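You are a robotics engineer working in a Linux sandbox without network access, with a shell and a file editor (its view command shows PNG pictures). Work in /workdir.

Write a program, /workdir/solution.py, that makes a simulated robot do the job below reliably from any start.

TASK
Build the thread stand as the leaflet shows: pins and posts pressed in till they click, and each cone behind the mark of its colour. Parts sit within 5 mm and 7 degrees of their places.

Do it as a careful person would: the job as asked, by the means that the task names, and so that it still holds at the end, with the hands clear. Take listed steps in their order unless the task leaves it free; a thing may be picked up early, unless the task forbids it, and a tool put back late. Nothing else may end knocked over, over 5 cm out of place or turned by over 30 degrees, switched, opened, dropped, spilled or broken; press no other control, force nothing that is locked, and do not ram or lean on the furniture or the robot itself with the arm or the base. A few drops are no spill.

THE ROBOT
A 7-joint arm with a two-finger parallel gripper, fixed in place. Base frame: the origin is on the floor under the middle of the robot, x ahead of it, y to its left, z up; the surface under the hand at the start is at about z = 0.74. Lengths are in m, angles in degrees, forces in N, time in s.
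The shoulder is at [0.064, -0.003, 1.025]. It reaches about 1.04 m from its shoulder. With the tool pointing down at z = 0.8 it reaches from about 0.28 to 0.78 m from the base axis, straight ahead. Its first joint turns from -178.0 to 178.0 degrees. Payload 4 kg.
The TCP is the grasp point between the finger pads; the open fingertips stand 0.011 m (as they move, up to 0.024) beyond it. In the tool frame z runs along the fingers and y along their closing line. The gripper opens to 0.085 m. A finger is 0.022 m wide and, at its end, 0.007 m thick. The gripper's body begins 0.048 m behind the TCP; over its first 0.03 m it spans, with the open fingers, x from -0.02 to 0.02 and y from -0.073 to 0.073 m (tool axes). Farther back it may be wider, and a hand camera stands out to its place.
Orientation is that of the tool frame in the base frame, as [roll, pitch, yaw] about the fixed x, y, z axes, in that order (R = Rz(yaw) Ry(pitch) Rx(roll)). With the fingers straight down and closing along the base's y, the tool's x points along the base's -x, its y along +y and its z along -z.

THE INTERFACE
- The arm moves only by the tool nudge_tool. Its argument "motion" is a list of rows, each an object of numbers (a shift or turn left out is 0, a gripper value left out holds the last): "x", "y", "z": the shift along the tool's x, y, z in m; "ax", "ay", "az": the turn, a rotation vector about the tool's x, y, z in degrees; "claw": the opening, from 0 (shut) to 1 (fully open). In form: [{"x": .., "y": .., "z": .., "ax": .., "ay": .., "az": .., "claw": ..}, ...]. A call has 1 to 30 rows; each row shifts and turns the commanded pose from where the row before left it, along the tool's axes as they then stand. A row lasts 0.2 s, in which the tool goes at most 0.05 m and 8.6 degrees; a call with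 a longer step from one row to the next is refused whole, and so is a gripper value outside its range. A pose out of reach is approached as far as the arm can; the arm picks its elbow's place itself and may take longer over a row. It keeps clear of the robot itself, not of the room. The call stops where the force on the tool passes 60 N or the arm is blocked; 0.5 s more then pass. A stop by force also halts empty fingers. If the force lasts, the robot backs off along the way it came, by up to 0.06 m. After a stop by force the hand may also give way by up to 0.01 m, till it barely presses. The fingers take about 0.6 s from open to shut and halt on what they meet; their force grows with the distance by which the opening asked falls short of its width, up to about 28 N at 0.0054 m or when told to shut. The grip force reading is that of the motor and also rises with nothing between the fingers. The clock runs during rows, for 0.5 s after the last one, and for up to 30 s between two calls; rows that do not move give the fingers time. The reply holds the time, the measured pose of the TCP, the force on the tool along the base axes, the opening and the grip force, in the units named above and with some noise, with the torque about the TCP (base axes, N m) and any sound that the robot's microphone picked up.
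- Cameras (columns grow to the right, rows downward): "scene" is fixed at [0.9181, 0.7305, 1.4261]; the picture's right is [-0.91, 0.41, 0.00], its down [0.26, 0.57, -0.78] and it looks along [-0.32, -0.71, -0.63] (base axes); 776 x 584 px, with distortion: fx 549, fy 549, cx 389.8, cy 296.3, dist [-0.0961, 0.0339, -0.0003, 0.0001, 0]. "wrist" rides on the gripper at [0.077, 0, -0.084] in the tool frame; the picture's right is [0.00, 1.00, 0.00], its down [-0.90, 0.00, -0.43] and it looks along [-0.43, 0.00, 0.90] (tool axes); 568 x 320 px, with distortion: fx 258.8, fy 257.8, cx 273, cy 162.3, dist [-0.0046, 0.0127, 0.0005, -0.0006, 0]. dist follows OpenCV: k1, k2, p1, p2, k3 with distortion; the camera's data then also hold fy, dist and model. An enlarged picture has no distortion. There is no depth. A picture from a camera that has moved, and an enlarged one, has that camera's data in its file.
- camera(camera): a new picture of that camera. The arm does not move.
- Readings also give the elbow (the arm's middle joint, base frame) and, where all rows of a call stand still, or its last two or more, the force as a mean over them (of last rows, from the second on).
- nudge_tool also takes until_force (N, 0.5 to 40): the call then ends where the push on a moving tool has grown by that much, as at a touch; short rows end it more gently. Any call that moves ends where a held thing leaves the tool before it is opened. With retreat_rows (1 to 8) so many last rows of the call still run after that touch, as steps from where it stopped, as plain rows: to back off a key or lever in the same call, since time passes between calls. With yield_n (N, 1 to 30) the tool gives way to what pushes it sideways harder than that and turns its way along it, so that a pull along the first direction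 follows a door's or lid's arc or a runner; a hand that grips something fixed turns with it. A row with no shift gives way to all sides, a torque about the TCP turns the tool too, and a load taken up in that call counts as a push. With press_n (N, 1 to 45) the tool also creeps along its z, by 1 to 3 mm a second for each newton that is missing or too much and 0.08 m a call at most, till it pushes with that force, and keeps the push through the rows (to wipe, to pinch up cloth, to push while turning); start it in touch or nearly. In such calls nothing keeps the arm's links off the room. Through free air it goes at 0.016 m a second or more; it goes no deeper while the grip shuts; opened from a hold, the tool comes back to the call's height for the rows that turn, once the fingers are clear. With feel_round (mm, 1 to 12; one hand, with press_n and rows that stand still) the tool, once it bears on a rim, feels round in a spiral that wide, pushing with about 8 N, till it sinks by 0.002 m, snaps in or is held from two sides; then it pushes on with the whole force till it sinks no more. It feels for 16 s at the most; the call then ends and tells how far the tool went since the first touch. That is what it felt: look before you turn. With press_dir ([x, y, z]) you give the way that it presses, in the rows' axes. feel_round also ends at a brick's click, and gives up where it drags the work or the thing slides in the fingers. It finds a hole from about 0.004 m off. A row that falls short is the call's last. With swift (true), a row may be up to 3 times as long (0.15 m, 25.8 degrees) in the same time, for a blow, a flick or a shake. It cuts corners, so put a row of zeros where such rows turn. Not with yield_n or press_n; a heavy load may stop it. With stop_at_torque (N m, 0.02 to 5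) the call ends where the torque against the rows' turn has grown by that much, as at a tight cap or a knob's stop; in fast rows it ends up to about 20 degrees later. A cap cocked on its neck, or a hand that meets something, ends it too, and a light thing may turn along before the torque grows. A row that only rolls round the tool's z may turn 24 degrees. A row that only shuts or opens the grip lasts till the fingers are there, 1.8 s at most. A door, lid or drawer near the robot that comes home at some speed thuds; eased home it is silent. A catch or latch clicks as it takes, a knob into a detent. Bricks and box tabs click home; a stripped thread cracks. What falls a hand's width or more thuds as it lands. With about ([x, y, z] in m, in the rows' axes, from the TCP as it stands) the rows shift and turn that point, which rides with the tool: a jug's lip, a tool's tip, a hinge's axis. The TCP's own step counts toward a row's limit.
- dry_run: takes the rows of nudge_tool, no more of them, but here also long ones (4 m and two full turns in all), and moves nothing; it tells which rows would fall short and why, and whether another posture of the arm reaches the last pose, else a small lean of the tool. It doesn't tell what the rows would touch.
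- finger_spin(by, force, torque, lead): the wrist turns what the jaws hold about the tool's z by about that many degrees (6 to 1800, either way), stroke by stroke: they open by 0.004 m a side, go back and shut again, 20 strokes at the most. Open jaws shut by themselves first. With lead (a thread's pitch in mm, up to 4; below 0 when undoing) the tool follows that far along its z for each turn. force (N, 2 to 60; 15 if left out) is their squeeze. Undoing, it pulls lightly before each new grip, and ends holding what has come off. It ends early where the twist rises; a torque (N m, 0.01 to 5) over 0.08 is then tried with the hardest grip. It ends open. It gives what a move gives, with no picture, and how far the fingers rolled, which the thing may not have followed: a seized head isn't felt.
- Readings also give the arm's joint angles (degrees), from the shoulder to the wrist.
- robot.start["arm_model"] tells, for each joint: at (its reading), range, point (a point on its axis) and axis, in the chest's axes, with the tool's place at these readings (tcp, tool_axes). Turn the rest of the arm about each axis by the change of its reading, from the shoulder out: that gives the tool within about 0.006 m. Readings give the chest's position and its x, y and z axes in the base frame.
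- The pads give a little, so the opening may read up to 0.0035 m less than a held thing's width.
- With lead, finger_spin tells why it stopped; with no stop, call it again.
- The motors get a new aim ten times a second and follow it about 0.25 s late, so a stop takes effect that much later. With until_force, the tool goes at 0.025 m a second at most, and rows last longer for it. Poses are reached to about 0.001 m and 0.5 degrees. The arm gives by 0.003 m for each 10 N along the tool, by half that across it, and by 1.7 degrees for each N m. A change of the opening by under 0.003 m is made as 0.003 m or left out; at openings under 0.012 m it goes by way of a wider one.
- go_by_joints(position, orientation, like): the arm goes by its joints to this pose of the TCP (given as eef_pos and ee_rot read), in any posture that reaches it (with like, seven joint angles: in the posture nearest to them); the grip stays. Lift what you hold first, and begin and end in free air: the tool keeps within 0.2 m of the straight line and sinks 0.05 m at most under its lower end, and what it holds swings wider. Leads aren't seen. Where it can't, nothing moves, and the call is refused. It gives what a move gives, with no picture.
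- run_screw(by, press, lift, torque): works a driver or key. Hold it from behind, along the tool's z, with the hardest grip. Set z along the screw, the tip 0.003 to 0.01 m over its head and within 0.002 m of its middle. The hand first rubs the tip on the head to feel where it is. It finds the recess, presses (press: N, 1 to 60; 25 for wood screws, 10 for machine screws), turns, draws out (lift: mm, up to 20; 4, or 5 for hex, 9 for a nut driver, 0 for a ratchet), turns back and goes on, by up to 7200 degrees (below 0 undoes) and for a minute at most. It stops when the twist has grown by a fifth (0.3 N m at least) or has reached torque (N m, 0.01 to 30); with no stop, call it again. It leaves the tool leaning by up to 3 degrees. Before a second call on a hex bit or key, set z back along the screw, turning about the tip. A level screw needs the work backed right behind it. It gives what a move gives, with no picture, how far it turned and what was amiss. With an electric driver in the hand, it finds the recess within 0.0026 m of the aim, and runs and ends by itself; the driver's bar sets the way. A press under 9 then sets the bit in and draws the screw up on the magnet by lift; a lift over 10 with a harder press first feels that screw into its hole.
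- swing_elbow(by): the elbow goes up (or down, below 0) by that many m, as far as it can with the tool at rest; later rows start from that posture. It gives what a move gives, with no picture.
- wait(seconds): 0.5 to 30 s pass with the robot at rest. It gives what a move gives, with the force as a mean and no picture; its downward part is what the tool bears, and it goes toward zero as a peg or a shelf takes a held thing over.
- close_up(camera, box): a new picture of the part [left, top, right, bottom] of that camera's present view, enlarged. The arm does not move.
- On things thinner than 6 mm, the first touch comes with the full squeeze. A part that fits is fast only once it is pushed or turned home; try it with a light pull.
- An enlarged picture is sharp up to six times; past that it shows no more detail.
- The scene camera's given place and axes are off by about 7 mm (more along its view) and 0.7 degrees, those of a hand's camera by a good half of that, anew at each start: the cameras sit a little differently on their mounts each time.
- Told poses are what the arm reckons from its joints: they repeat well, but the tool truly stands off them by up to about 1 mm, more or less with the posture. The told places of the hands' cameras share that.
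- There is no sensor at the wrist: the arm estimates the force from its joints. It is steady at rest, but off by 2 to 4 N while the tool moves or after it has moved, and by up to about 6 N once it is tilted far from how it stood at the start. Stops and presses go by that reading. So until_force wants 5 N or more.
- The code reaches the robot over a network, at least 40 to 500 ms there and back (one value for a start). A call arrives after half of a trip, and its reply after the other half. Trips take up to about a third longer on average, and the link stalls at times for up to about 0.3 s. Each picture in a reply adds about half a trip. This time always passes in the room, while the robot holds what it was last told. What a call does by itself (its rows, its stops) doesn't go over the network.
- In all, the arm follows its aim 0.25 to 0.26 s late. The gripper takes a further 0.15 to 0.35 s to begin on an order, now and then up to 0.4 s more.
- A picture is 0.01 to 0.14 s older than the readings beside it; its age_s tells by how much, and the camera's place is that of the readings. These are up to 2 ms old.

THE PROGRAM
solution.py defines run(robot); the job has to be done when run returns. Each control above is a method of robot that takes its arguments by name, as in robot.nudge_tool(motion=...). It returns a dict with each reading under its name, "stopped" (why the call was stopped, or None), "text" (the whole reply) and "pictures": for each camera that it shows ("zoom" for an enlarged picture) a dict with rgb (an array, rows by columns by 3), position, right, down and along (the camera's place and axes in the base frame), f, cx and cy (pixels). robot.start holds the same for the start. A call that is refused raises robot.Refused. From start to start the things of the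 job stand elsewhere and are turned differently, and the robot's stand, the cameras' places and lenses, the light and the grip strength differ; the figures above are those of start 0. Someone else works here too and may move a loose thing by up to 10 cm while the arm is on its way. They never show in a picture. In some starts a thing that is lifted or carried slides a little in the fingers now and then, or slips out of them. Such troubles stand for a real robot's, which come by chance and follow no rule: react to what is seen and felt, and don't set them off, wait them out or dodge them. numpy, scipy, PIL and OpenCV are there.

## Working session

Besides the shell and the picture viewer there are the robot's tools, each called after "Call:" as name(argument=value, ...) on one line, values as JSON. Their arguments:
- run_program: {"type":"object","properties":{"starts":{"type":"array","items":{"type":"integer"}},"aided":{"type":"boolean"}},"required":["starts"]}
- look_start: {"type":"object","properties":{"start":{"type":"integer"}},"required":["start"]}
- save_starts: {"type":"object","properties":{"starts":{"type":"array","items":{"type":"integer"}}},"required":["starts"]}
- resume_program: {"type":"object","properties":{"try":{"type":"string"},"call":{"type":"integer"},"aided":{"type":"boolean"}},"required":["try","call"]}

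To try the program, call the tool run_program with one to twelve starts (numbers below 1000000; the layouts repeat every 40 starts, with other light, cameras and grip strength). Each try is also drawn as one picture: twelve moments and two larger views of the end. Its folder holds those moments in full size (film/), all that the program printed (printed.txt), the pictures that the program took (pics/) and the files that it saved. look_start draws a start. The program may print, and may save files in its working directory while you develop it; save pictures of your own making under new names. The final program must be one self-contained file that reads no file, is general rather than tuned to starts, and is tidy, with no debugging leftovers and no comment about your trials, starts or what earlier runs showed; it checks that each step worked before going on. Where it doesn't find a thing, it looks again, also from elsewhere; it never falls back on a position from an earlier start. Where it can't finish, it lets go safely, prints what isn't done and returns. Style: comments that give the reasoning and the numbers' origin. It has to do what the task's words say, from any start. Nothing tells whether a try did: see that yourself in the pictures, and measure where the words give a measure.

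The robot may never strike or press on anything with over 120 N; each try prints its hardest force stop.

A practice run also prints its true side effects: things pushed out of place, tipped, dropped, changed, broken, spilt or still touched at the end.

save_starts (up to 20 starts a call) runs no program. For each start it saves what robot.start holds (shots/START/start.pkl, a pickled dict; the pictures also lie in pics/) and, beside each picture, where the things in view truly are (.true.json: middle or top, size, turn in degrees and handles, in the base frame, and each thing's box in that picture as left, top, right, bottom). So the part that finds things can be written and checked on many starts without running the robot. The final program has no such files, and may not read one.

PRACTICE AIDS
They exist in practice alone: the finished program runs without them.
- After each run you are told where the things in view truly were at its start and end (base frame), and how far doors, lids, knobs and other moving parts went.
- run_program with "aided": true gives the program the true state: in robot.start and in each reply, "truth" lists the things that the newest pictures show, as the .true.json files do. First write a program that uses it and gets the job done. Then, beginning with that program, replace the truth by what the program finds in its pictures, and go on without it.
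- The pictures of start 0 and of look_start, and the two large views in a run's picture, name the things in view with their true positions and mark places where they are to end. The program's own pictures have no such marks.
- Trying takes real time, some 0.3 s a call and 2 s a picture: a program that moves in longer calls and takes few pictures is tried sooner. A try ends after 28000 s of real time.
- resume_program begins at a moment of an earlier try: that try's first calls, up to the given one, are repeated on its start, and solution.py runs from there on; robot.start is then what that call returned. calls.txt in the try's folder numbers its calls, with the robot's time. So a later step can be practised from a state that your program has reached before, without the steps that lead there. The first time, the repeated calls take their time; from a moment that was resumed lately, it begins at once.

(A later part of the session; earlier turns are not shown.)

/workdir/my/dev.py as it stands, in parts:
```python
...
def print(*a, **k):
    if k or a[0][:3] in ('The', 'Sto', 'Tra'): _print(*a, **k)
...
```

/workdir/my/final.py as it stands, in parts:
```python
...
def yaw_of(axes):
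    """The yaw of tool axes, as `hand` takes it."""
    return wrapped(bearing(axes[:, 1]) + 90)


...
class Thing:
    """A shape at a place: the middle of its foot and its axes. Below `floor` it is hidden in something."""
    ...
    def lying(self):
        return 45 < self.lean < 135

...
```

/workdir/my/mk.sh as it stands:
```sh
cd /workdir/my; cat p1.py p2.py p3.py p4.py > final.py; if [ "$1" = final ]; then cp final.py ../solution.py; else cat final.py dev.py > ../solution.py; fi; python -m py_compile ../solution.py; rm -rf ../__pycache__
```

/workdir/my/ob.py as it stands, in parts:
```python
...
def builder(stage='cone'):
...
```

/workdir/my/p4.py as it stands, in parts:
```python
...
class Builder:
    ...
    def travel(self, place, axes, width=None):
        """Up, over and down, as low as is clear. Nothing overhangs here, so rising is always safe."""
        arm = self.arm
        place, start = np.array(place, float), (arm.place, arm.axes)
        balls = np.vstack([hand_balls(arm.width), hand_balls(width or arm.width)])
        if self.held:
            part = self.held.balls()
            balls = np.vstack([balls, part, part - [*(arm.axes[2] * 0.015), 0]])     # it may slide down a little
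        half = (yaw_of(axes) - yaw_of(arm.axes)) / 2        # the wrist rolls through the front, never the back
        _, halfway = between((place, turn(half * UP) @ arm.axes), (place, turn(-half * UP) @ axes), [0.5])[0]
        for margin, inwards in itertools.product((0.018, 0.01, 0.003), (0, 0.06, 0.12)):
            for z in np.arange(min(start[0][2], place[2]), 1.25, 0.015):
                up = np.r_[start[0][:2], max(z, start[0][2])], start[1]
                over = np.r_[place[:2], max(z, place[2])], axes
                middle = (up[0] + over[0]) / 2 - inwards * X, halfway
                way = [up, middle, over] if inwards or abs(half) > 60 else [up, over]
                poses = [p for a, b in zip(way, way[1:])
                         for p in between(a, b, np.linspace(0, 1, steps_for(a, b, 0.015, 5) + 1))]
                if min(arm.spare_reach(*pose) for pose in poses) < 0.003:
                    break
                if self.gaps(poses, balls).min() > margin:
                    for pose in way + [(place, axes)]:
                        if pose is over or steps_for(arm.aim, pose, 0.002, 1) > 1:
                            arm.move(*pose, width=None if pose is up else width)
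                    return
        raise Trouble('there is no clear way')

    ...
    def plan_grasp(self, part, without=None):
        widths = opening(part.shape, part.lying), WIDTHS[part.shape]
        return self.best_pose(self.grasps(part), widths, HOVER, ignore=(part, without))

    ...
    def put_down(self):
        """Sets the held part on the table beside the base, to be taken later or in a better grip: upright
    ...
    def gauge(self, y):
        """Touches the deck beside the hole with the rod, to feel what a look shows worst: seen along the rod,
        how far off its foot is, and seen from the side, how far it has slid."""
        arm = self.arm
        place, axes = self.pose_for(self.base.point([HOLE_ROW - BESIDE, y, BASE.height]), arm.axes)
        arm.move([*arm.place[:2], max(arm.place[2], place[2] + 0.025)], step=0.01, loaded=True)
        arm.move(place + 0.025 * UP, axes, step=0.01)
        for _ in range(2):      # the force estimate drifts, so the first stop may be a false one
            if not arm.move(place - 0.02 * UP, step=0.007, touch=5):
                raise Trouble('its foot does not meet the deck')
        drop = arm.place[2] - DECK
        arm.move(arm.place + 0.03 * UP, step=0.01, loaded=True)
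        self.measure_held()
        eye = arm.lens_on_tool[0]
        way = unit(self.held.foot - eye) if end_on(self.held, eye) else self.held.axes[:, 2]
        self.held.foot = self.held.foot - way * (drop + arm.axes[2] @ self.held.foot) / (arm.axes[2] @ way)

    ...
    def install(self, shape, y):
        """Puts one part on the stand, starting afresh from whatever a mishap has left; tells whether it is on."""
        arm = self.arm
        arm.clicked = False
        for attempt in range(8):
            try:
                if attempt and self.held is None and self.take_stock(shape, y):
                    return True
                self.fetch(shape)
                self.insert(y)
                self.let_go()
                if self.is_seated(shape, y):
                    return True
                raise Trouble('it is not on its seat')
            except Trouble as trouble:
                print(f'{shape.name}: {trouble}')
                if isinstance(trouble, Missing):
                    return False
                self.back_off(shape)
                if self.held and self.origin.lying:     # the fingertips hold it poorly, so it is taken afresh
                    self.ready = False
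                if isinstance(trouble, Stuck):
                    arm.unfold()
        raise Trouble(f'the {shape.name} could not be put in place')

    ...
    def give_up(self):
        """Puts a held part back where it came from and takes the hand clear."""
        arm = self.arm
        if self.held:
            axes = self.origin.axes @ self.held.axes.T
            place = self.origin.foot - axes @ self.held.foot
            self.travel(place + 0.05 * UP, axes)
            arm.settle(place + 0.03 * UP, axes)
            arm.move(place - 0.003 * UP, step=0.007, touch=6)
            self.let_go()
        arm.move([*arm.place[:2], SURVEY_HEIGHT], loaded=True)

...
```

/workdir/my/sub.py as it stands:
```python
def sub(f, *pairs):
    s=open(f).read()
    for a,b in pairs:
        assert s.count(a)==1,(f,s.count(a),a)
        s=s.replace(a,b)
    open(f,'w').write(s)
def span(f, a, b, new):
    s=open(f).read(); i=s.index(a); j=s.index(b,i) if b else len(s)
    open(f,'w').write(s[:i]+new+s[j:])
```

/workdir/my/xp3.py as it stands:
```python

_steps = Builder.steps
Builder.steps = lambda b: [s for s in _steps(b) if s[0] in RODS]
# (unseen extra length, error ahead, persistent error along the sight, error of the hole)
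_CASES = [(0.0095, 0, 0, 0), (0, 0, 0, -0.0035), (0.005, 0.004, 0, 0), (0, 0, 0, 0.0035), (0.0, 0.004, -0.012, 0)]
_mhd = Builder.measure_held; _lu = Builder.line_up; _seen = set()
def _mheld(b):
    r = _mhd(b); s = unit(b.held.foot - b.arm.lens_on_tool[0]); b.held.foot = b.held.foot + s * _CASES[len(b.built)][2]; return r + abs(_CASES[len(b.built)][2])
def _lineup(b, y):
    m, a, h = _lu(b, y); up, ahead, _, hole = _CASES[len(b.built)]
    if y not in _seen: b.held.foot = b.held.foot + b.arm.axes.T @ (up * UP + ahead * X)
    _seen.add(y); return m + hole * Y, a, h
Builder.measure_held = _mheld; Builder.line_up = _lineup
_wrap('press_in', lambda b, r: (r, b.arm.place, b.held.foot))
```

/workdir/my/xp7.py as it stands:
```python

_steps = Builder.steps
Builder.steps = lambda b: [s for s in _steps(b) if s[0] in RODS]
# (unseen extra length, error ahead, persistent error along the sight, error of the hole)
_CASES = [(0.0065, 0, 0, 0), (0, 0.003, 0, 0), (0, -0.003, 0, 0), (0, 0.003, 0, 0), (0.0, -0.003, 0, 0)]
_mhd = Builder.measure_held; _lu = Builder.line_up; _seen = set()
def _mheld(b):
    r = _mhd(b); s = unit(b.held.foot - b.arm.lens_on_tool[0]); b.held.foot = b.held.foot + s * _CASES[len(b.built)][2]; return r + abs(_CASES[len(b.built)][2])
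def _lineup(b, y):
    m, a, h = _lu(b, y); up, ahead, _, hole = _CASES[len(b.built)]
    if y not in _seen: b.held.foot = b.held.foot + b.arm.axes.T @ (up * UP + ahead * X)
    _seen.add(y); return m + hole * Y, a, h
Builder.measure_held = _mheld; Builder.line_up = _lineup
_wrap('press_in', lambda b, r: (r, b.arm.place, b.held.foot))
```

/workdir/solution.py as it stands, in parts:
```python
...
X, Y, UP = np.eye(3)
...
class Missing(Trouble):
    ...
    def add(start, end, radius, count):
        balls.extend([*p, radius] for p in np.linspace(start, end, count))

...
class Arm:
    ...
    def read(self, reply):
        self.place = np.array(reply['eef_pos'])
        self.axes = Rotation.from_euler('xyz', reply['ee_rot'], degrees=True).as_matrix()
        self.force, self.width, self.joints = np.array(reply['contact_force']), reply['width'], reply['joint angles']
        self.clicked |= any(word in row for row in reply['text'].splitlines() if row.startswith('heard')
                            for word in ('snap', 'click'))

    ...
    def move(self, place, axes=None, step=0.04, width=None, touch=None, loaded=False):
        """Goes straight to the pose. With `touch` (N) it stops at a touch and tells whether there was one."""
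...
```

Call:
run_program(starts=[231,226,3,12], aided=true)

```text
start 231: the program ran to its end; ended at 339 s after 239 calls; force stops 0; side effects: none; picture: runs/043_start231/film.png
truly, at the start (base frame, m): thread stand base middle [0.75, -0.01, 0.751], turned 90.0 degrees; felted saucer middle [0.755, -0.228, 0.753], turned 90.0 degrees; cone holder middle [0.75, 0.247, 0.768], turned 90.0 degrees; red overlocker cone middle [0.66, 0.327, 0.803], turned 90.0 degrees; felted saucer middle [0.665, -0.228, 0.753], turned 90.0 degrees; cone holder middle [0.66, 0.247, 0.768], turned 90.0 degrees; yellow overlocker cone middle [0.57, 0.327, 0.803], turned 90.0 degrees; felted saucer middle [0.575, -0.227, 0.753], turned 90.0 degrees; cone holder middle [0.57, 0.247, 0.768], turned 90.0 degrees; blue overlocker cone middle [0.75, 0.327, 0.803], turned 90.0 degrees; thread guide middle [0.665, -0.368, 0.761], turned 180.0 degrees; spool pin middle [0.75, 0.187, 0.81], turned 90.0 degrees; spool pin middle [0.66, 0.187, 0.81], turned 90.0 degrees; spool pin middle [0.57, 0.187, 0.81], turned 90.0 degrees; tall post middle [0.695, -0.308, 0.864], turned 90.0 degrees; tall post middle [0.595, -0.307, 0.864], turned 90.0 degrees
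truly, at the end (base frame, m): thread stand base middle [0.684, -0.025, 0.751], turned 90.0 degrees; felted saucer middle [0.755, -0.228, 0.753], turned 90.0 degrees; cone holder middle [0.75, 0.247, 0.768], turned 90.0 degrees; red overlocker cone middle [0.66, 0.327, 0.803], turned 90.0 degrees; felted saucer middle [0.665, -0.228, 0.753], turned 90.0 degrees; cone holder middle [0.66, 0.247, 0.768], turned 90.0 degrees; yellow overlocker cone middle [0.57, 0.327, 0.803], turned 90.0 degrees; felted saucer middle [0.575, -0.227, 0.753], turned 90.0 degrees; cone holder middle [0.57, 0.247, 0.768], turned 90.0 degrees; blue overlocker cone middle [0.75, 0.327, 0.803], turned 90.0 degrees; thread guide middle [0.665, -0.368, 0.761], turned 180.0 degrees; spool pin middle [0.68, -0.025, 0.811], turned 75.0 degrees; spool pin middle [0.68, 0.053, 0.811], turned 75.0 degrees; spool pin middle [0.681, -0.103, 0.811], turned 75.0 degrees; tall post middle [0.681, -0.16, 0.865], turned 120.0 degrees; tall post middle [0.68, 0.11, 0.865], turned 120.0 degrees
The thread stand is built.

start 226: the program ran to its end; ended at 618 s after 353 calls; force stops 0; side effects: none; picture: runs/043_start226/film.png
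truly, at the start (base frame, m): thread stand base middle [0.75, -0.01, 0.751], turned 90.0 degrees; felted saucer middle [0.75, -0.225, 0.753], turned 90.0 degrees; cone holder middle [0.75, 0.247, 0.768], turned 90.0 degrees; red overlocker cone middle [0.66, 0.327, 0.803], turned 90.0 degrees; felted saucer middle [0.66, -0.225, 0.753], turned 90.0 degrees; cone holder middle [0.66, 0.247, 0.768], turned 90.0 degrees; yellow overlocker cone middle [0.57, 0.327, 0.803], turned 90.0 degrees; felted saucer middle [0.57, -0.225, 0.753], turned 90.0 degrees; cone holder middle [0.57, 0.247, 0.768], turned 90.0 degrees; blue overlocker cone middle [0.75, 0.327, 0.803], turned 90.0 degrees; thread guide middle [0.66, -0.365, 0.761], turned 180.0 degrees; spool pin middle [0.75, 0.187, 0.81], turned 90.0 degrees; spool pin middle [0.66, 0.187, 0.81], turned 90.0 degrees; spool pin middle [0.57, 0.187, 0.81], turned 90.0 degrees; tall post middle [0.69, -0.305, 0.864], turned 90.0 degrees; tall post middle [0.59, -0.305, 0.864], turned 90.0 degrees
truly, at the end (base frame, m): thread stand base middle [0.689, -0.01, 0.751], turned 90.0 degrees; felted saucer middle [0.75, -0.225, 0.753], turned 90.0 degrees; cone holder middle [0.75, 0.247, 0.768], turned 90.0 degrees; red overlocker cone middle [0.66, 0.327, 0.803], turned 90.0 degrees; felted saucer middle [0.66, -0.225, 0.753], turned 90.0 degrees; cone holder middle [0.66, 0.247, 0.768], turned 90.0 degrees; yellow overlocker cone middle [0.57, 0.327, 0.803], turned 90.0 degrees; felted saucer middle [0.57, -0.225, 0.753], turned 90.0 degrees; cone holder middle [0.57, 0.247, 0.768], turned 90.0 degrees; blue overlocker cone middle [0.75, 0.327, 0.803], turned 90.0 degrees; thread guide middle [0.66, -0.365, 0.761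], turned 180.0 degrees; spool pin middle [0.685, -0.01, 0.811], turned 75.0 degrees; spool pin middle [0.685, 0.068, 0.811], turned 75.0 degrees; spool pin middle [0.685, -0.088, 0.811], turned 75.0 degrees; tall post middle [0.672, -0.283, 0.872], turned 91.0 degrees; tall post middle [0.685, 0.125, 0.865], turned 119.0 degrees
Stopped, because the post could not be put in place. Not in place: post.

start 3: the program ran to its end; ended at 349 s after 252 calls; force stops 0; side effects: none; picture: runs/043_start3/film.png
truly, at the start (base frame, m): thread stand base middle [0.75, -0.01, 0.751], turned 90.0 degrees; felted saucer middle [0.75, -0.225, 0.753], turned 90.0 degrees; cone holder middle [0.75, 0.247, 0.768], turned 90.0 degrees; red overlocker cone middle [0.66, 0.327, 0.803], turned 90.0 degrees; felted saucer middle [0.66, -0.225, 0.753], turned 90.0 degrees; cone holder middle [0.66, 0.247, 0.768], turned 90.0 degrees; yellow overlocker cone middle [0.57, 0.327, 0.803], turned 90.0 degrees; felted saucer middle [0.57, -0.225, 0.753], turned 90.0 degrees; cone holder middle [0.57, 0.247, 0.768], turned 90.0 degrees; blue overlocker cone middle [0.75, 0.327, 0.803], turned 90.0 degrees; thread guide middle [0.66, -0.365, 0.761], turned 180.0 degrees; spool pin middle [0.75, 0.187, 0.81], turned 90.0 degrees; spool pin middle [0.66, 0.187, 0.81], turned 90.0 degrees; spool pin middle [0.57, 0.187, 0.81], turned 90.0 degrees; tall post middle [0.69, -0.305, 0.864], turned 90.0 degrees; tall post middle [0.59, -0.305, 0.864], turned 90.0 degrees
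truly, at the end (base frame, m): thread stand base middle [0.688, -0.01, 0.751], turned 90.0 degrees; felted saucer middle [0.75, -0.225, 0.753], turned 90.0 degrees; cone holder middle [0.75, 0.247, 0.768], turned 90.0 degrees; red overlocker cone middle [0.66, 0.327, 0.803], turned 90.0 degrees; felted saucer middle [0.66, -0.225, 0.753], turned 90.0 degrees; cone holder middle [0.66, 0.247, 0.768], turned 90.0 degrees; yellow overlocker cone middle [0.57, 0.327, 0.803], turned 90.0 degrees; felted saucer middle [0.57, -0.225, 0.753], turned 90.0 degrees; cone holder middle [0.57, 0.247, 0.768], turned 90.0 degrees; blue overlocker cone middle [0.75, 0.327, 0.803], turned 90.0 degrees; thread guide middle [0.66, -0.365, 0.761], turned 180.0 degrees; spool pin middle [0.685, -0.01, 0.812], turned 75.0 degrees; spool pin middle [0.685, 0.068, 0.811], turned 75.0 degrees; spool pin middle [0.684, -0.088, 0.812], turned 75.0 degrees; tall post middle [0.684, -0.145, 0.865], turned 120.0 degrees; tall post middle [0.685, 0.125, 0.865], turned 120.0 degrees
The thread stand is built.

start 12: the program ran to its end; ended at 307 s after 239 calls; force stops 0; side effects: none; picture: runs/043_start12/film.png
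truly, at the start (base frame, m): thread stand base middle [0.75, -0.01, 0.751], turned 90.0 degrees; felted saucer middle [0.75, -0.225, 0.753], turned 90.0 degrees; cone holder middle [0.75, 0.247, 0.768], turned 90.0 degrees; red overlocker cone middle [0.66, 0.327, 0.803], turned 90.0 degrees; felted saucer middle [0.66, -0.225, 0.753], turned 90.0 degrees; cone holder middle [0.66, 0.247, 0.768], turned 90.0 degrees; yellow overlocker cone middle [0.57, 0.327, 0.803], turned 90.0 degrees; felted saucer middle [0.57, -0.225, 0.753], turned 90.0 degrees; cone holder middle [0.57, 0.247, 0.768], turned 90.0 degrees; blue overlocker cone middle [0.75, 0.327, 0.803], turned 90.0 degrees; thread guide middle [0.66, -0.365, 0.761], turned 180.0 degrees; spool pin middle [0.75, 0.187, 0.81], turned 90.0 degrees; spool pin middle [0.66, 0.187, 0.81], turned 90.0 degrees; spool pin middle [0.57, 0.187, 0.81], turned 90.0 degrees; tall post middle [0.69, -0.305, 0.864], turned 90.0 degrees; tall post middle [0.59, -0.305, 0.864], turned 90.0 degrees
truly, at the end (base frame, m): thread stand base middle [0.69, -0.01, 0.751], turned 90.0 degrees; felted saucer middle [0.75, -0.225, 0.753], turned 90.0 degrees; cone holder middle [0.75, 0.247, 0.768], turned 90.0 degrees; red overlocker cone middle [0.66, 0.327, 0.803], turned 90.0 degrees; felted saucer middle [0.66, -0.225, 0.753], turned 90.0 degrees; cone holder middle [0.66, 0.247, 0.768], turned 90.0 degrees; yellow overlocker cone middle [0.57, 0.327, 0.803], turned 90.0 degrees; felted saucer middle [0.57, -0.225, 0.753], turned 90.0 degrees; cone holder middle [0.57, 0.247, 0.768], turned 90.0 degrees; blue overlocker cone middle [0.75, 0.327, 0.803], turned 90.0 degrees; thread guide middle [0.66, -0.365, 0.761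], turned 180.0 degrees; spool pin middle [0.686, -0.01, 0.811], turned 75.0 degrees; spool pin middle [0.686, 0.068, 0.811], turned 75.0 degrees; spool pin middle [0.686, -0.088, 0.811], turned 75.0 degrees; tall post middle [0.686, -0.145, 0.865], turned 120.0 degrees; tall post middle [0.686, 0.125, 0.865], turned 120.0 degrees
The thread stand is built.
```

```bash
cd /workdir/runs; for s in 231 226 3 12; do echo == $s $(grep -E "press_in" 043_start$s/log.txt | awk '{printf "%s%s ",$4,substr($5,2,1)}'); done; awk '/install post 0.135/{p=1} p' 043_start226/log.txt | cut -c1-190 | head -60
```

```text
== 231 0.078F 0.078T 0.0F 0.0T -0.078F -0.078T 0.135F 0.135T -0.135F -0.135T
== 226 0.078F 0.078T 0.0F 0.0T -0.078F -0.078T 0.135F 0.135T
== 3 0.078F 0.078T 0.0F 0.0T -0.078F -0.078T 0.135F 0.135T -0.135F -0.135T
== 12 0.078F 0.078T 0.0F 0.0T -0.078F -0.078T 0.135T -0.135F -0.135T
  347 c197 install post 0.135 [-5.2, 31.8, -33.3, 76.9, 31.3, 54.8, -34.1] cpu 4.2
  354 c200  f62 measure_loose socket q 0.77 [ 0.6889 -0.3042  0.748 ] d [ 0.1 -0.   0. ] lean 0.0 
  354 c200  f63 measure_rod post q 0.87 [ 0.6889 -0.3041  0.748 ] d [ 0.1  0.2 -0. ] lean 0.0 err [-1.   1.   0.5] tilt 0
  357 c202  f64 measure_loose socket q 0.81 [ 0.689  -0.3042  0.748 ] d [ 0.1 -0.1  0. ] lean 0.0 
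  357 c202  f65 measure_rod post q 0.89 [ 0.689  -0.3042  0.748 ] d [-0.   0.2 -0. ] lean 0.0 err [-1.   0.9  0.5] tilt 0
  366 c205 take True yaw -30 t0 20 w 0.0100 [-35.9, 45.0, -25.6, 57.4, 24.6, 62.2, -18.0] cpu 0.8
  371 c209  f66 check_base base q 0.92 [ 0.6883 -0.0087  0.74  ] d [0.3 0.6 0. ] lean 0.0 err [-0.7  1.3  0. ] tilt 0
  371 c210  f67 find_hole hole q 1.00 [ 0.6834 -0.1443  0.7581] d [-1.  -0.6 -3.9] lean 0.0 
  371 c211  h68 held post q 0.64 [-0.3 -0.1 -0.1] twist 0.1  err [-1.5  0.6 -0.2] tilt 0
  380 c214    . touch  [0.6867, -0.1442, 0.9647] F [2.1, -0.5, -0.3] w 0.01
  383 c217  h69 held post q 0.67 [ -1.9   0.1 -16.8] twist 0.9 ~slid err [ -2.8   0.3 -16.2] tilt 1
  392 c220    . touch  [0.6672, -0.1435, 0.9652] F [1.5, -2.3, 1.3] w 0.01
  394 c221 !! gauge its foot does not meet the deck [ 0.6665 -0.1439  0.9652] [-36.5, 37.8, -35.9, 79.3, 23.1, 49.4, -1.8]
  398 c225  f70 check_base base q 0.92 [ 0.6878 -0.0085  0.74  ] d [-0.5  0.1  0. ] lean 0.0 err [-1.2  1.5  0. ] tilt 0
  398 c226  f71 find_hole hole q 1.00 [ 0.6831 -0.1443  0.7591] d [-0.8 -0.7 -2.9] lean 0.0 
  398 c227  h72 held post q 0.69 [0.2 0.  0.2] twist 0.1  err [ -2.4   0.2 -17. ] tilt 0
  412 c233    . touch  [0.684, -0.1442, 0.9652] F [2.3, -2.4, -0.8] w 0.01
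  434 c246 !! gauge its foot does not meet the deck [ 0.6661 -0.1439  0.9619] [-35.3, 37.5, -33.4, 79.4, 20.9, 48.9, 0.3]
  439 c250  f73 check_base base q 0.84 [ 0.6879 -0.0089  0.74  ] d [ 0.1 -0.4  0. ] lean 0.0 err [-1.1  1.1  0. ] tilt 0
  439 c251  f74 find_hole hole q 1.00 [ 0.6833 -0.1444  0.7583] d [-0.6 -0.5 -3.7] lean 0.0 
  439 c252  h75 held post q 0.63 [-0.1  0.3  0.1] twist 0.0  err [ -2.5  -0.  -20.2] tilt 1
  453 c258    . touch  [0.684, -0.1439, 0.9619] F [1.5, -3.4, 0.0] w 0.01
  462 c262 !! gauge its foot does not meet the deck [ 0.6652 -0.1435  0.9618] [-34.7, 36.8, -32.4, 80.5, 20.5, 47.6, -0.1]
  466 c266  f76 check_base base q 0.80 [ 0.6878 -0.0085  0.74  ] d [-0.   0.4  0. ] lean 0.0 err [-1.2  1.5  0. ] tilt 0
  466 c267  f77 find_hole hole q 1.00 [ 0.6831 -0.1441  0.7573] d [-0.9 -0.6 -4.7] lean 0.0 
  466 c268  h78 held post q 0.58 [ 0.2 -0.1  0.1] twist 0.2  err [ -2.5   0.2 -19.6] tilt 0
  489 c278 !! gauge its foot does not meet the deck [ 0.6659 -0.1421  0.9618] [-34.8, 37.0, -32.5, 80.2, 20.0, 47.7, 0.3]
  494 c282  f79 check_base base q 0.81 [ 0.6878 -0.0086  0.74  ] d [ 0.  -0.1  0. ] lean 0.0 err [-1.2  1.4  0. ] tilt 0
  494 c283  f80 find_hole hole q 1.00 [ 0.6832 -0.1443  0.7578] d [-0.9 -0.7 -4.2] lean 0.0 
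  494 c284  h81 held post q 0.63 [0.7 0.  0.4] twist 0.1  err [ -3.4   0.5 -19.6] tilt 0
  507 c290    . touch  [0.6854, -0.1445, 0.9616] F [2.1, -1.6, -0.1] w 0.01
  516 c294 !! gauge its foot does not meet the deck [ 0.6662 -0.1429  0.9617] [-34.8, 36.7, -32.0, 80.6, 19.5, 47.1, 1.2]
  521 c298  f82 check_base base q 0.92 [ 0.6879 -0.0085  0.74  ] d [0.1 0.1 0. ] lean 0.0 err [-1.1  1.5  0. ] tilt 0
  521 c299  f83 find_hole hole q 1.00 [ 0.683  -0.1442  0.758 ] d [-1.2 -0.7 -4. ] lean 0.0 
  521 c300  h84 held post q 0.58 [0.2 0.1 0.1] twist 0.1  err [ -3.6   0.7 -19.5] tilt 0
  532 c304    . touch  [0.6852, -0.144, 0.961] F [1.3, -0.5, -2.2] w 0.01
  540 c308 !! gauge its foot does not meet the deck [ 0.6665 -0.1436  0.962 ] [-34.2, 36.7, -31.1, 80.2, 18.9, 47.4, 1.1]
  545 c312  f85 check_base base q 0.88 [ 0.6877 -0.0084  0.74  ] d [-0.2  0.1  0. ] lean 0.0 err [-1.3  1.6  0. ] tilt 0
  545 c313  f86 find_hole hole q 1.00 [ 0.6831 -0.1442  0.759 ] d [-0.9 -0.8 -3. ] lean 0.0 
  545 c314  h87 held post q 0.57 [ 0.7 -0.1  0.4] twist 0.0  err [ -4.3   0.4 -19.4] tilt 0
  559 c320    . touch  [0.6858, -0.1452, 0.961] F [1.9, -0.2, -0.3] w 0.01
  568 c324 !! gauge its foot does not meet the deck [ 0.6676 -0.1427  0.9617] [-33.8, 36.6, -30.8, 80.3, 19.0, 47.1, 1.2]
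  572 c328  f88 check_base base q 0.90 [ 0.688  -0.0083  0.74  ] d [0.2 0.  0. ] lean 0.0 err [-1.   1.7  0. ] tilt 0
  572 c329  f89 find_hole hole q 1.00 [ 0.6832 -0.1441  0.7574] d [-0.8 -0.7 -4.6] lean 0.0 
  572 c330  h90 held post q 0.54 [-1.1  0.1 -0.5] twist 0.6  err [ -3.6   0.6 -19.3] tilt 1
  595 c340 !! gauge its foot does not meet the deck [ 0.6678 -0.1428  0.9616] [-33.7, 36.3, -30.4, 80.8, 18.7, 46.3, 1.4]
  597 c341 !! install the post could not be put in place [ 0.6676 -0.1432  1.0017] [-35.0, 34.7, -33.3, 76.5, 18.7, 52.7, 1.7]
  614 c351    ~moved tall post [ 0.672 -0.283  0.872] tilt 15 tcp [ 0.6898 -0.304   0.9675]
```

```bash
cd /workdir/my; cat > ed23.py <<'E'
from sub import sub as _s, span
sub = lambda f,a,b: _s(f,(a,b))
sub('p4.py','''            if not arm.move(place - 0.02 * UP, step=0.007, touch=5):
''','''            if not arm.move(place - 0.04 * UP, step=0.007, touch=5):        # a look can misjudge it by 28 mm
''')
sub('p4.py','''            arm.move(place - 0.003 * UP, step=0.007, touch=6)
''','''            arm.move(place - 0.03 * UP, step=0.007, touch=6)
''')
E
python ed23.py; sed -e 's/^_CASES = .*/_CASES = [(-0.015, 0.003, 0, 0), (0.012, 0, 0, 0), (0, -0.004, 0, 0), (0, 0.003, 0.025, 0), (0.0, -0.003, 0.018, 0)]/' xp3.py > xp7.py
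python - <<'E'
s=open('xp7.py').read()
# the error along the sight is put in once, not at each look
s=s.replace("b.held.foot = b.held.foot + s * _CASES[len(b.built)][2]; return r + abs(_CASES[len(b.built)][2])","e = 0 if len(b.built) in _once else _CASES[len(b.built)][2]; _once.add(len(b.built)); b.held.foot = b.held.foot + s * e; return r + abs(e)").replace("_seen = set()","_seen = set(); _once = set()")
open('xp7.py','w').write(s)
E
sh mk.sh; python smoke.py; cat xp7.py >> ../solution.py
```

```text
Stopped, because the base was not found. Not in place: everything.
```

Call:
run_program(starts=[226,19,38], aided=true)

```text
start 226: the program ran to its end; ended at 271 s after 145 calls; force stops 0; side effects: none; picture: runs/044_start226/film.png
truly, at the start (base frame, m): thread stand base middle [0.75, -0.01, 0.751], turned 90.0 degrees; felted saucer middle [0.75, -0.225, 0.753], turned 90.0 degrees; cone holder middle [0.75, 0.247, 0.768], turned 90.0 degrees; red overlocker cone middle [0.66, 0.327, 0.803], turned 90.0 degrees; felted saucer middle [0.66, -0.225, 0.753], turned 90.0 degrees; cone holder middle [0.66, 0.247, 0.768], turned 90.0 degrees; yellow overlocker cone middle [0.57, 0.327, 0.803], turned 90.0 degrees; felted saucer middle [0.57, -0.225, 0.753], turned 90.0 degrees; cone holder middle [0.57, 0.247, 0.768], turned 90.0 degrees; blue overlocker cone middle [0.75, 0.327, 0.803], turned 90.0 degrees; thread guide middle [0.66, -0.365, 0.761], turned 180.0 degrees; spool pin middle [0.75, 0.187, 0.81], turned 90.0 degrees; spool pin middle [0.66, 0.187, 0.81], turned 90.0 degrees; spool pin middle [0.57, 0.187, 0.81], turned 90.0 degrees; tall post middle [0.69, -0.305, 0.864], turned 90.0 degrees; tall post middle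 [0.59, -0.305, 0.864], turned 90.0 degrees
truly, at the end (base frame, m): thread stand base middle [0.689, -0.011, 0.751], turned 90.0 degrees; felted saucer middle [0.75, -0.225, 0.753], turned 90.0 degrees; cone holder middle [0.75, 0.247, 0.768], turned 90.0 degrees; red overlocker cone middle [0.66, 0.327, 0.803], turned 90.0 degrees; felted saucer middle [0.66, -0.225, 0.753], turned 90.0 degrees; cone holder middle [0.66, 0.247, 0.768], turned 90.0 degrees; yellow overlocker cone middle [0.57, 0.327, 0.803], turned 90.0 degrees; felted saucer middle [0.57, -0.225, 0.753], turned 90.0 degrees; cone holder middle [0.57, 0.247, 0.768], turned 90.0 degrees; blue overlocker cone middle [0.75, 0.327, 0.803], turned 90.0 degrees; thread guide middle [0.66, -0.365, 0.761], turned 180.0 degrees; spool pin middle [0.75, 0.187, 0.81], turned 90.0 degrees; spool pin middle [0.661, 0.188, 0.772], turned 105.0 degrees; spool pin middle [0.57, 0.187, 0.81], turned 90.0 degrees; tall post middle [0.69, -0.305, 0.864], turned 90.0 degrees; tall post middle [0.59, -0.305, 0.864], turned 90.0 degrees
Stopped, because the pin could not be put in place. Not in place: pin, pin, pin, post, post.

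start 19: the program ran to its end; ended at 377 s after 274 calls; force stops 0; side effects: none; picture: runs/044_start19/film.png
truly, at the start (base frame, m): thread stand base middle [0.75, -0.01, 0.751], turned 90.0 degrees; felted saucer middle [0.75, -0.225, 0.753], turned 90.0 degrees; cone holder middle [0.75, 0.247, 0.768], turned 90.0 degrees; red overlocker cone middle [0.66, 0.327, 0.803], turned 90.0 degrees; felted saucer middle [0.66, -0.225, 0.753], turned 90.0 degrees; cone holder middle [0.66, 0.247, 0.768], turned 90.0 degrees; yellow overlocker cone middle [0.57, 0.327, 0.803], turned 90.0 degrees; felted saucer middle [0.57, -0.225, 0.753], turned 90.0 degrees; cone holder middle [0.57, 0.247, 0.768], turned 90.0 degrees; blue overlocker cone middle [0.75, 0.327, 0.803], turned 90.0 degrees; thread guide middle [0.66, -0.365, 0.761], turned 180.0 degrees; spool pin middle [0.75, 0.187, 0.81], turned 90.0 degrees; spool pin middle [0.66, 0.187, 0.81], turned 90.0 degrees; spool pin middle [0.57, 0.187, 0.81], turned 90.0 degrees; tall post middle [0.69, -0.305, 0.864], turned 90.0 degrees; tall post middle [0.59, -0.305, 0.864], turned 90.0 degrees
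truly, at the end (base frame, m): thread stand base middle [0.685, -0.01, 0.751], turned 90.0 degrees; felted saucer middle [0.75, -0.225, 0.753], turned 90.0 degrees; cone holder middle [0.75, 0.247, 0.768], turned 90.0 degrees; red overlocker cone middle [0.66, 0.327, 0.803], turned 90.0 degrees; felted saucer middle [0.66, -0.225, 0.753], turned 90.0 degrees; cone holder middle [0.66, 0.247, 0.768], turned 90.0 degrees; yellow overlocker cone middle [0.57, 0.327, 0.803], turned 90.0 degrees; felted saucer middle [0.57, -0.225, 0.753], turned 90.0 degrees; cone holder middle [0.57, 0.247, 0.768], turned 90.0 degrees; blue overlocker cone middle [0.75, 0.327, 0.803], turned 90.0 degrees; thread guide middle [0.66, -0.365, 0.761], turned 180.0 degrees; spool pin middle [0.681, -0.01, 0.811], turned 75.0 degrees; spool pin middle [0.681, 0.068, 0.811], turned 75.0 degrees; spool pin middle [0.682, -0.088, 0.811], turned 75.0 degrees; tall post middle [0.682, -0.145, 0.865], turned 120.0 degrees; tall post middle [0.681, 0.125, 0.865], turned 120.0 degrees
The thread stand is built.

start 38: the program ran to its end; ended at 365 s after 281 calls; force stops 0; side effects: none; picture: runs/044_start38/film.png
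truly, at the start (base frame, m): thread stand base middle [0.75, -0.01, 0.751], turned 90.0 degrees; felted saucer middle [0.75, -0.225, 0.753], turned 90.0 degrees; cone holder middle [0.75, 0.247, 0.768], turned 90.0 degrees; red overlocker cone middle [0.66, 0.327, 0.803], turned 90.0 degrees; felted saucer middle [0.66, -0.225, 0.753], turned 90.0 degrees; cone holder middle [0.66, 0.247, 0.768], turned 90.0 degrees; yellow overlocker cone middle [0.57, 0.327, 0.803], turned 90.0 degrees; felted saucer middle [0.57, -0.225, 0.753], turned 90.0 degrees; cone holder middle [0.57, 0.247, 0.768], turned 90.0 degrees; blue overlocker cone middle [0.75, 0.327, 0.803], turned 90.0 degrees; thread guide middle [0.66, -0.365, 0.761], turned 180.0 degrees; spool pin middle [0.75, 0.187, 0.81], turned 90.0 degrees; spool pin middle [0.66, 0.187, 0.81], turned 90.0 degrees; spool pin middle [0.57, 0.187, 0.81], turned 90.0 degrees; tall post middle [0.69, -0.305, 0.864], turned 90.0 degrees; tall post middle [0.59, -0.305, 0.864], turned 90.0 degrees
truly, at the end (base frame, m): thread stand base middle [0.685, -0.01, 0.751], turned 90.0 degrees; felted saucer middle [0.75, -0.225, 0.753], turned 90.0 degrees; cone holder middle [0.75, 0.247, 0.768], turned 90.0 degrees; red overlocker cone middle [0.66, 0.327, 0.803], turned 90.0 degrees; felted saucer middle [0.66, -0.225, 0.753], turned 90.0 degrees; cone holder middle [0.66, 0.247, 0.768], turned 90.0 degrees; yellow overlocker cone middle [0.57, 0.327, 0.803], turned 90.0 degrees; felted saucer middle [0.57, -0.225, 0.753], turned 90.0 degrees; cone holder middle [0.57, 0.247, 0.768], turned 90.0 degrees; blue overlocker cone middle [0.75, 0.327, 0.803], turned 90.0 degrees; thread guide middle [0.66, -0.365, 0.761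], turned 180.0 degrees; spool pin middle [0.681, -0.01, 0.811], turned 75.0 degrees; spool pin middle [0.681, 0.068, 0.81], turned 75.0 degrees; spool pin middle [0.681, -0.088, 0.811], turned 75.0 degrees; tall post middle [0.681, -0.145, 0.865], turned 120.0 degrees; tall post middle [0.681, 0.125, 0.865], turned 120.0 degrees
The thread stand is built.
```

```bash
cd /workdir/runs; for s in 19 38; do echo == $s $(grep -E "press_in" 044_start$s/log.txt | awk '{printf "%s%s ",$4,substr($5,2,1)}'); done; cut -c1-230 044_start226/log.txt | head -90
```

```text
== 19 press_int 0.078T 0.0F 0.0T -0.078F -0.078T 0.135F 0.135T -0.135F -0.135T
== 38 press_int 0.078T 0.0F 0.0T -0.078F -0.078T 0.135F 0.135T -0.135F -0.135T
   12 c6  f1 find_bar base q 0.89 [ 0.751  -0.0146  0.74  ] d [1.7 1.2 0. ] lean 0.0 err [ 1.  -4.6  0. ] tilt 0
   12 c6  f2 find_base base q 0.88 [ 0.751  -0.0146  0.74  ] d [0. 0. 0.] lean 0.0 err [ 1.  -4.6  0. ] tilt 0
   34 c15  f3 calibrate base q 0.85 [ 0.7484 -0.0094  0.74  ] d [-2.6  5.2  0. ] lean 0.0 err [-1.6  0.6  0. ] tilt 0
   34 c15 calibrate (array([-0.0039, -0.0018, -0.0029, -0.01  , -0.0012, -0.0036]), {-0.078: 'red', 0.0: 'yellow', 0.078: 'blue'}, array([0.493, 0.   , 0.74 ])) cpu 3.3
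   42 c17  f4 find_bar guide q 0.90 [ 0.6594 -0.3638  0.756 ] d [-0.1 -0.2  0. ] lean 0.0 err [-0.6  1.2  0. ] tilt 0
   42 c18  f5 examine_socket socket q 0.81 [ 0.6889 -0.3042  0.748 ] d [ 2.4 -0.6  0. ] lean 0.0 
   42 c18  f6 measure_rod pin q 0.34 [ 0.688  -0.3041  0.748 ] d [ 9.3 -0.8 -0.4] lean 4.7 err [  33.1 -491.6    0.3] tilt 0
   42 c18  f7 measure_rod post q 0.97 [ 0.6888 -0.3042  0.748 ] d [ 0.6 -0.2 -0. ] lean 0.2 err [-0.8  0.7  0.5] tilt 0
   42 c19  f8 examine_socket socket q 0.69 [ 0.5889 -0.3041  0.748 ] d [-1.6 -0.5  0. ] lean 0.0 
   42 c19  f9 measure_rod pin q 0.48 [ 0.589  -0.3047  0.748 ] d [-1.2  6.5 -0.2] lean 3.3 err [  18.3 -488.2    0.4] tilt 0
   42 c19  f10 measure_rod post q 0.73 [ 0.5889 -0.3041  0.748 ] d [ 0.3 -0.3 -0. ] lean 0.1 err [-1.   0.7  0.5] tilt 0
   42 c20  f11 examine_socket socket q 0.18 [ 0.6057 -0.2307  0.748 ] d [6.2 5.4 0. ] lean 0.0 
   42 c21  f12 examine_socket socket q 0.12 [ 0.5244 -0.3162  0.748 ] d [-6.1 -0.6  0. ] lean 0.0 
   42 c22  f13 examine_socket socket q 0.14 [ 0.5245 -0.2835  0.748 ] d [-7.5  0.5  0. ] lean 0.0 
   42 c22 survey (0.55, -0.28) gui(659,-364) sau(659,-224) sau(569,-224) sau(749,-224) soc(689,-304) pos(689,-304) soc(589,-304) pos(589,-304) cpu 3.1
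   54 c25  f14 examine_socket socket q 0.75 [0.7474 0.1873 0.748 ] d [-0.9 -2.   0. ] lean 0.0 
   54 c25  f15 measure_rod pin q 0.81 [0.7473 0.1873 0.748 ] d [ 0.8 -0.2 -0. ] lean 0.4 err [-2.2  0.2  0.5] tilt 0
   54 c25  f16 measure_rod post q 0.23 [0.7474 0.1872 0.748 ] d [ 1.5  2.2 -0. ] lean 0.7 err [ 58.1 493.3   0.5] tilt 0
   54 c26  f17 examine_socket socket q 0.70 [0.6579 0.1871 0.748 ] d [-3.4 -3.6  0. ] lean 0.0 
   54 c26  f18 measure_rod pin q 0.79 [0.6578 0.1871 0.748 ] d [ 0.4 -0.2 -0. ] lean 0.2 err [-1.9  0.   0.5] tilt 0
   54 c26  f19 measure_rod post q 0.26 [0.658  0.1865 0.748 ] d [-2.8 13.4 -0.4] lean 3.5 err [-33.4 498.5   0.3] tilt 0
   54 c27  f20 examine_socket socket q 0.73 [0.5681 0.1869 0.748 ] d [-0.2 -3.8  0. ] lean 0.0 
   54 c27  f21 measure_rod pin q 0.76 [0.568 0.187 0.748] d [ 0.1 -0.2 -0. ] lean 0.1 err [-1.9 -0.1  0.5] tilt 0
   54 c27  f22 measure_rod post q 0.13 [0.5679 0.1859 0.748 ] d [ 6.5 22.  -1.2] lean 5.9 err [-18.8 502.4  -0.1] tilt 0
   54 c27 survey (0.55, 0.28) gui(659,-364) sau(659,-224) sau(569,-224) sau(749,-224) soc(689,-304) pos(689,-304) soc(589,-304) pos(589,-304) red(659,328) yel(569,328) blu(749,328) hol(569,246) hol(657,246) hol(746,248) soc(747,18
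   63 c29  f23 check_base base q 0.92 [ 0.7484 -0.0092  0.74  ] d [-0.   0.1  0. ] lean 0.0 err [-1.6  0.8  0. ] tilt 0
   84 c39  f24 check_base base q 0.95 [ 0.6874 -0.0097  0.74  ] d [ 0.6 -0.5  0. ] lean 0.0 err [-1.6  1.3  0. ] tilt 0
   84 c39 draw_base_near [ 0.6874 -0.0097  0.74  ] cpu 0.2
  101 c47  f25 measure_loose socket q 0.84 [0.6587 0.1872 0.748 ] d [0.8 0.1 0. ] lean 0.0 
  101 c47  f26 measure_rod pin q 0.85 [0.6587 0.1872 0.748 ] d [-0.3 -0.1 -0. ] lean 0.2 err [-1.5  0.2  0.5] tilt 0
  103 c49  f27 measure_loose socket q 0.80 [0.6587 0.1871 0.748 ] d [-0.  -0.1  0. ] lean 0.0 
  103 c49  f28 measure_rod pin q 0.82 [0.6587 0.1871 0.748 ] d [-0.3 -0.1 -0. ] lean 0.1 err [-1.5  0.1  0.5] tilt 0
  112 c52 take True yaw 15 t0 15 w 0.0076 [-2.0, 46.7, -37.3, 78.6, 37.5, 51.0, -28.6] cpu 0.6
  117 c56  f29 check_base base q 0.80 [ 0.6878 -0.0102  0.74  ] d [ 0.4 -0.5  0. ] lean 0.0 err [-1.2  0.8  0. ] tilt 0
  117 c57  f30 find_hole hole q 1.00 [0.6832 0.0677 0.7618] d [-0.4 -0.1 -0.2] lean 0.0 
  117 c58  h31 held pin q 0.75 [0.4 0.3 0.3] twist 0.0  err [-1.6  0.1 -0.6] tilt 0
  130 c64    . touch  [0.6803, 0.0679, 0.863] F [1.8, -1.4, 0.9] w 0.0076
  154 c78    . touch  [0.6633, 0.0696, 0.8517] F [2.0, -1.0, -0.4] w 0.0076
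  155 c79    . touch  [0.663, 0.0692, 0.8517] F [2.5, -1.5, -0.3] w 0.0076
  158 c81  h32 held pin q 0.65 [ 0.1  0.6 -0.1] twist 4.9  err [ -4.3  -0.  -27. ] tilt 1
  158 c81 gauge 0.078 ~slid [-0.0237  0.0008  0.0865] cpu 0.9
  158 c81 !! press_in it does not click [0.6629 0.0685 0.8813] [-11.3, 43.5, -32.8, 83.4, 34.1, 47.5, -32.5]
  162 c84  f33 check_base base q 0.88 [ 0.6879 -0.0099  0.74  ] d [0.1 0.3 0. ] lean 0.0 err [-1.1  1.1  0. ] tilt 0
  162 c85  f34 find_hole hole q 1.00 [0.6833 0.0678 0.7612] d [-0.5 -0.3 -0.8] lean 0.0 
  162 c86  h35 held pin q 0.56 [ 0.3 -0.3 -3.7] twist 6.7 ~slid err [-0.5 -0.5 -3.9] tilt 4
  171 c89    . touch  [0.6587, 0.0683, 0.8499] F [1.6, -1.2, 1.9] w 0.0076
  172 c90    . touch  [0.6587, 0.0681, 0.8499] F [1.7, -1.9, 1.3] w 0.0076
  174 c92  h36 held pin q 0.67 [ 0.7 -1.5  1.5] twist 10.6  err [-5.7  0.9 -3.2] tilt 11
  174 c92 gauge 0.078 ~slid [-0.0484 -0.0009  0.074 ] cpu 0.8
  181 c95    . touch  [0.6773, 0.0675, 0.8452] F [1.1, -1.2, 0.4] w 0.0076
  202 c107    . touch  [0.6599, 0.0666, 0.8223] F [1.5, -1.1, -1.5] w 0.0076
  204 c108    . touch  [0.6593, 0.0671, 0.8193] F [2.3, -1.1, 0.5] w 0.0076
  206 c110  h37 held pin q 0.78 [ 0.4 -0.3 -0.1] twist 0.0  err [-4.9  0.6 -6. ] tilt 58
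  206 c110 gauge 0.078 ~slid [-0.0296 -0.0009  0.0495] cpu 0.6
  206 c110 !! press_in it does not click [0.6591 0.0664 0.8498] [24.6, 37.8, 22.4, 112.1, 52.9, -8.4, -65.9]
  211 c113  f38 check_base base q 0.85 [ 0.6874 -0.0102  0.74  ] d [-0.5 -0.3  0. ] lean 0.0 err [-1.6  0.8  0. ] tilt 0
  211 c114  f39 find_hole hole q 0.04 [0.6834 0.0677 0.7605] d [-0.  -0.1 -1.5] lean 0.0 
  211 c115  h40 held pin q 0.76 [ 0.3  0.1 -1. ] twist 1.0  err [-4.3  0.3 24.1] tilt 57
  233 c125    . touch  [0.6595, 0.067, 0.7878] F [-0.4, -1.8, 0.8] w 0.0076
  235 c126    . touch  [0.6597, 0.0668, 0.7878] F [0.5, -2.1, 0.3] w 0.0076
  237 c128  h41 held pin q 0.66 [-0.5  1.  -0. ] twist 0.3  err [-3.7 -0.8 23. ] tilt 87
  237 c128 gauge 0.078 ~slid [-0.0096  0.0003  0.025 ] cpu 0.7
  237 c128 !! press_in it does not click [0.6597 0.0664 0.8178] [26.5, 42.4, 25.7, 111.7, 52.7, -12.2, -67.7]
  240 c129 !! insert the hand has no room at its place [0.6605 0.0666 0.8583] [17.5, 35.8, 12.3, 110.0, 59.2, -1.6, -69.5]
  242 c130 !! insert the hand has no room at its place [0.6612 0.0669 0.8985] [3.9, 31.5, -7.1, 107.4, 58.9, 10.4, -64.4]
  244 c131 !! insert the hand has no room at its place [0.6617 0.0663 0.9386] [-4.3, 28.6, -18.7, 104.4, 51.2, 18.5, -54.4]
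  246 c132 !! insert the hand has no room at its place [0.6622 0.0661 0.9788] [-9.6, 26.2, -26.0, 100.9, 44.3, 25.2, -46.2]
  248 c133 !! insert the hand has no room at its place [0.6628 0.0658 1.0191] [-14.3, 24.4, -32.7, 96.7, 39.8, 31.9, -40.6]
  251 c134 !! install the pin could not be put in place [0.6636 0.0651 1.0588] [-16.7, 22.6, -36.1, 91.9, 34.9, 38.0, -34.9]
  262 c141    . touch  [0.652, 0.1849, 0.8053] F [1.6, -1.3, 3.1] w 0.0076
  265 c143    ~moved spool pin [0.661 0.188 0.772] tilt 90 tcp [0.6514 0.1854 0.8059]
```

View /workdir/runs/044_start226/film.png

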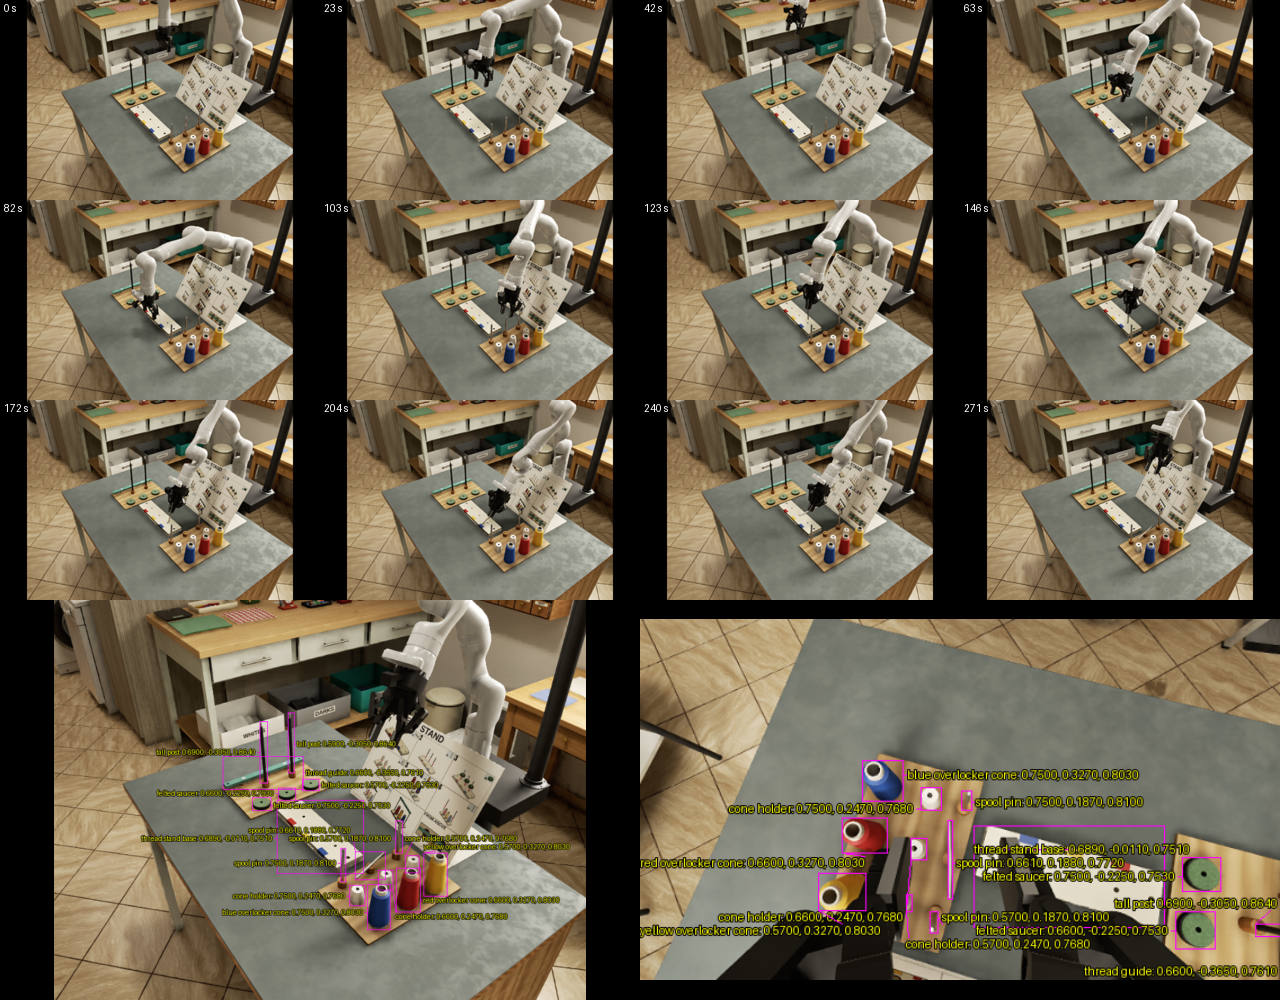

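```bash
cd /workdir/my; cat > ed24.py <<'E'
from sub import sub as _s, span
sub = lambda f,a,b: _s(f,(a,b))
sub('p4.py','''                if self.held and self.origin.lying:     # the fingertips hold it poorly, so it is taken afresh
                    self.ready = False
''','''                # A grip that has failed twice is renewed; so is the poor one on a part that was lying.
                if self.held and (self.origin is failed_once or self.origin.lying):
                    self.ready = False
                failed_once = self.origin
''')
sub('p4.py','''        arm = self.arm
        arm.clicked = False
''','''        arm = self.arm
        arm.clicked, failed_once = False, None
''')
E
python ed24.py; sh mk.sh; cat > t11.py <<'E'
from ob import *
class Done(Exception): pass
for stage in ('pin','saucer','holder','cone','post','guide'):
    b=builder(stage); shape=b.to_do[0][0]; part=[t for t in b.loose if t.shape is shape][0]
    place,axes,_=b.plan_grasp(part); b.loose.remove(part)
    b.held=Thing(shape,axes.T@(part.foot-place),axes.T@part.axes)
    def tr(p,a,w=None): raise Done(p.round(3),round(yaw_of(a)),round(np.degrees(np.arccos(-a[2,2]))))
    b.travel=tr
    try: b.put_down()
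    except (Done,Trouble) as e: print(stage,repr(e))
E
python t11.py
```

```text
pin Trouble('there is no room to put it down')
saucer Done(array([ 0.593, -0.01 ,  0.807]), 0, 30)
holder Done(array([ 0.593, -0.01 ,  0.813]), 0, 30)
cone Done(array([ 0.595, -0.01 ,  0.858]), 0, 25)
post Trouble('there is no room to put it down')
guide Done(array([ 0.577, -0.006,  0.809]), -75, 15)
```

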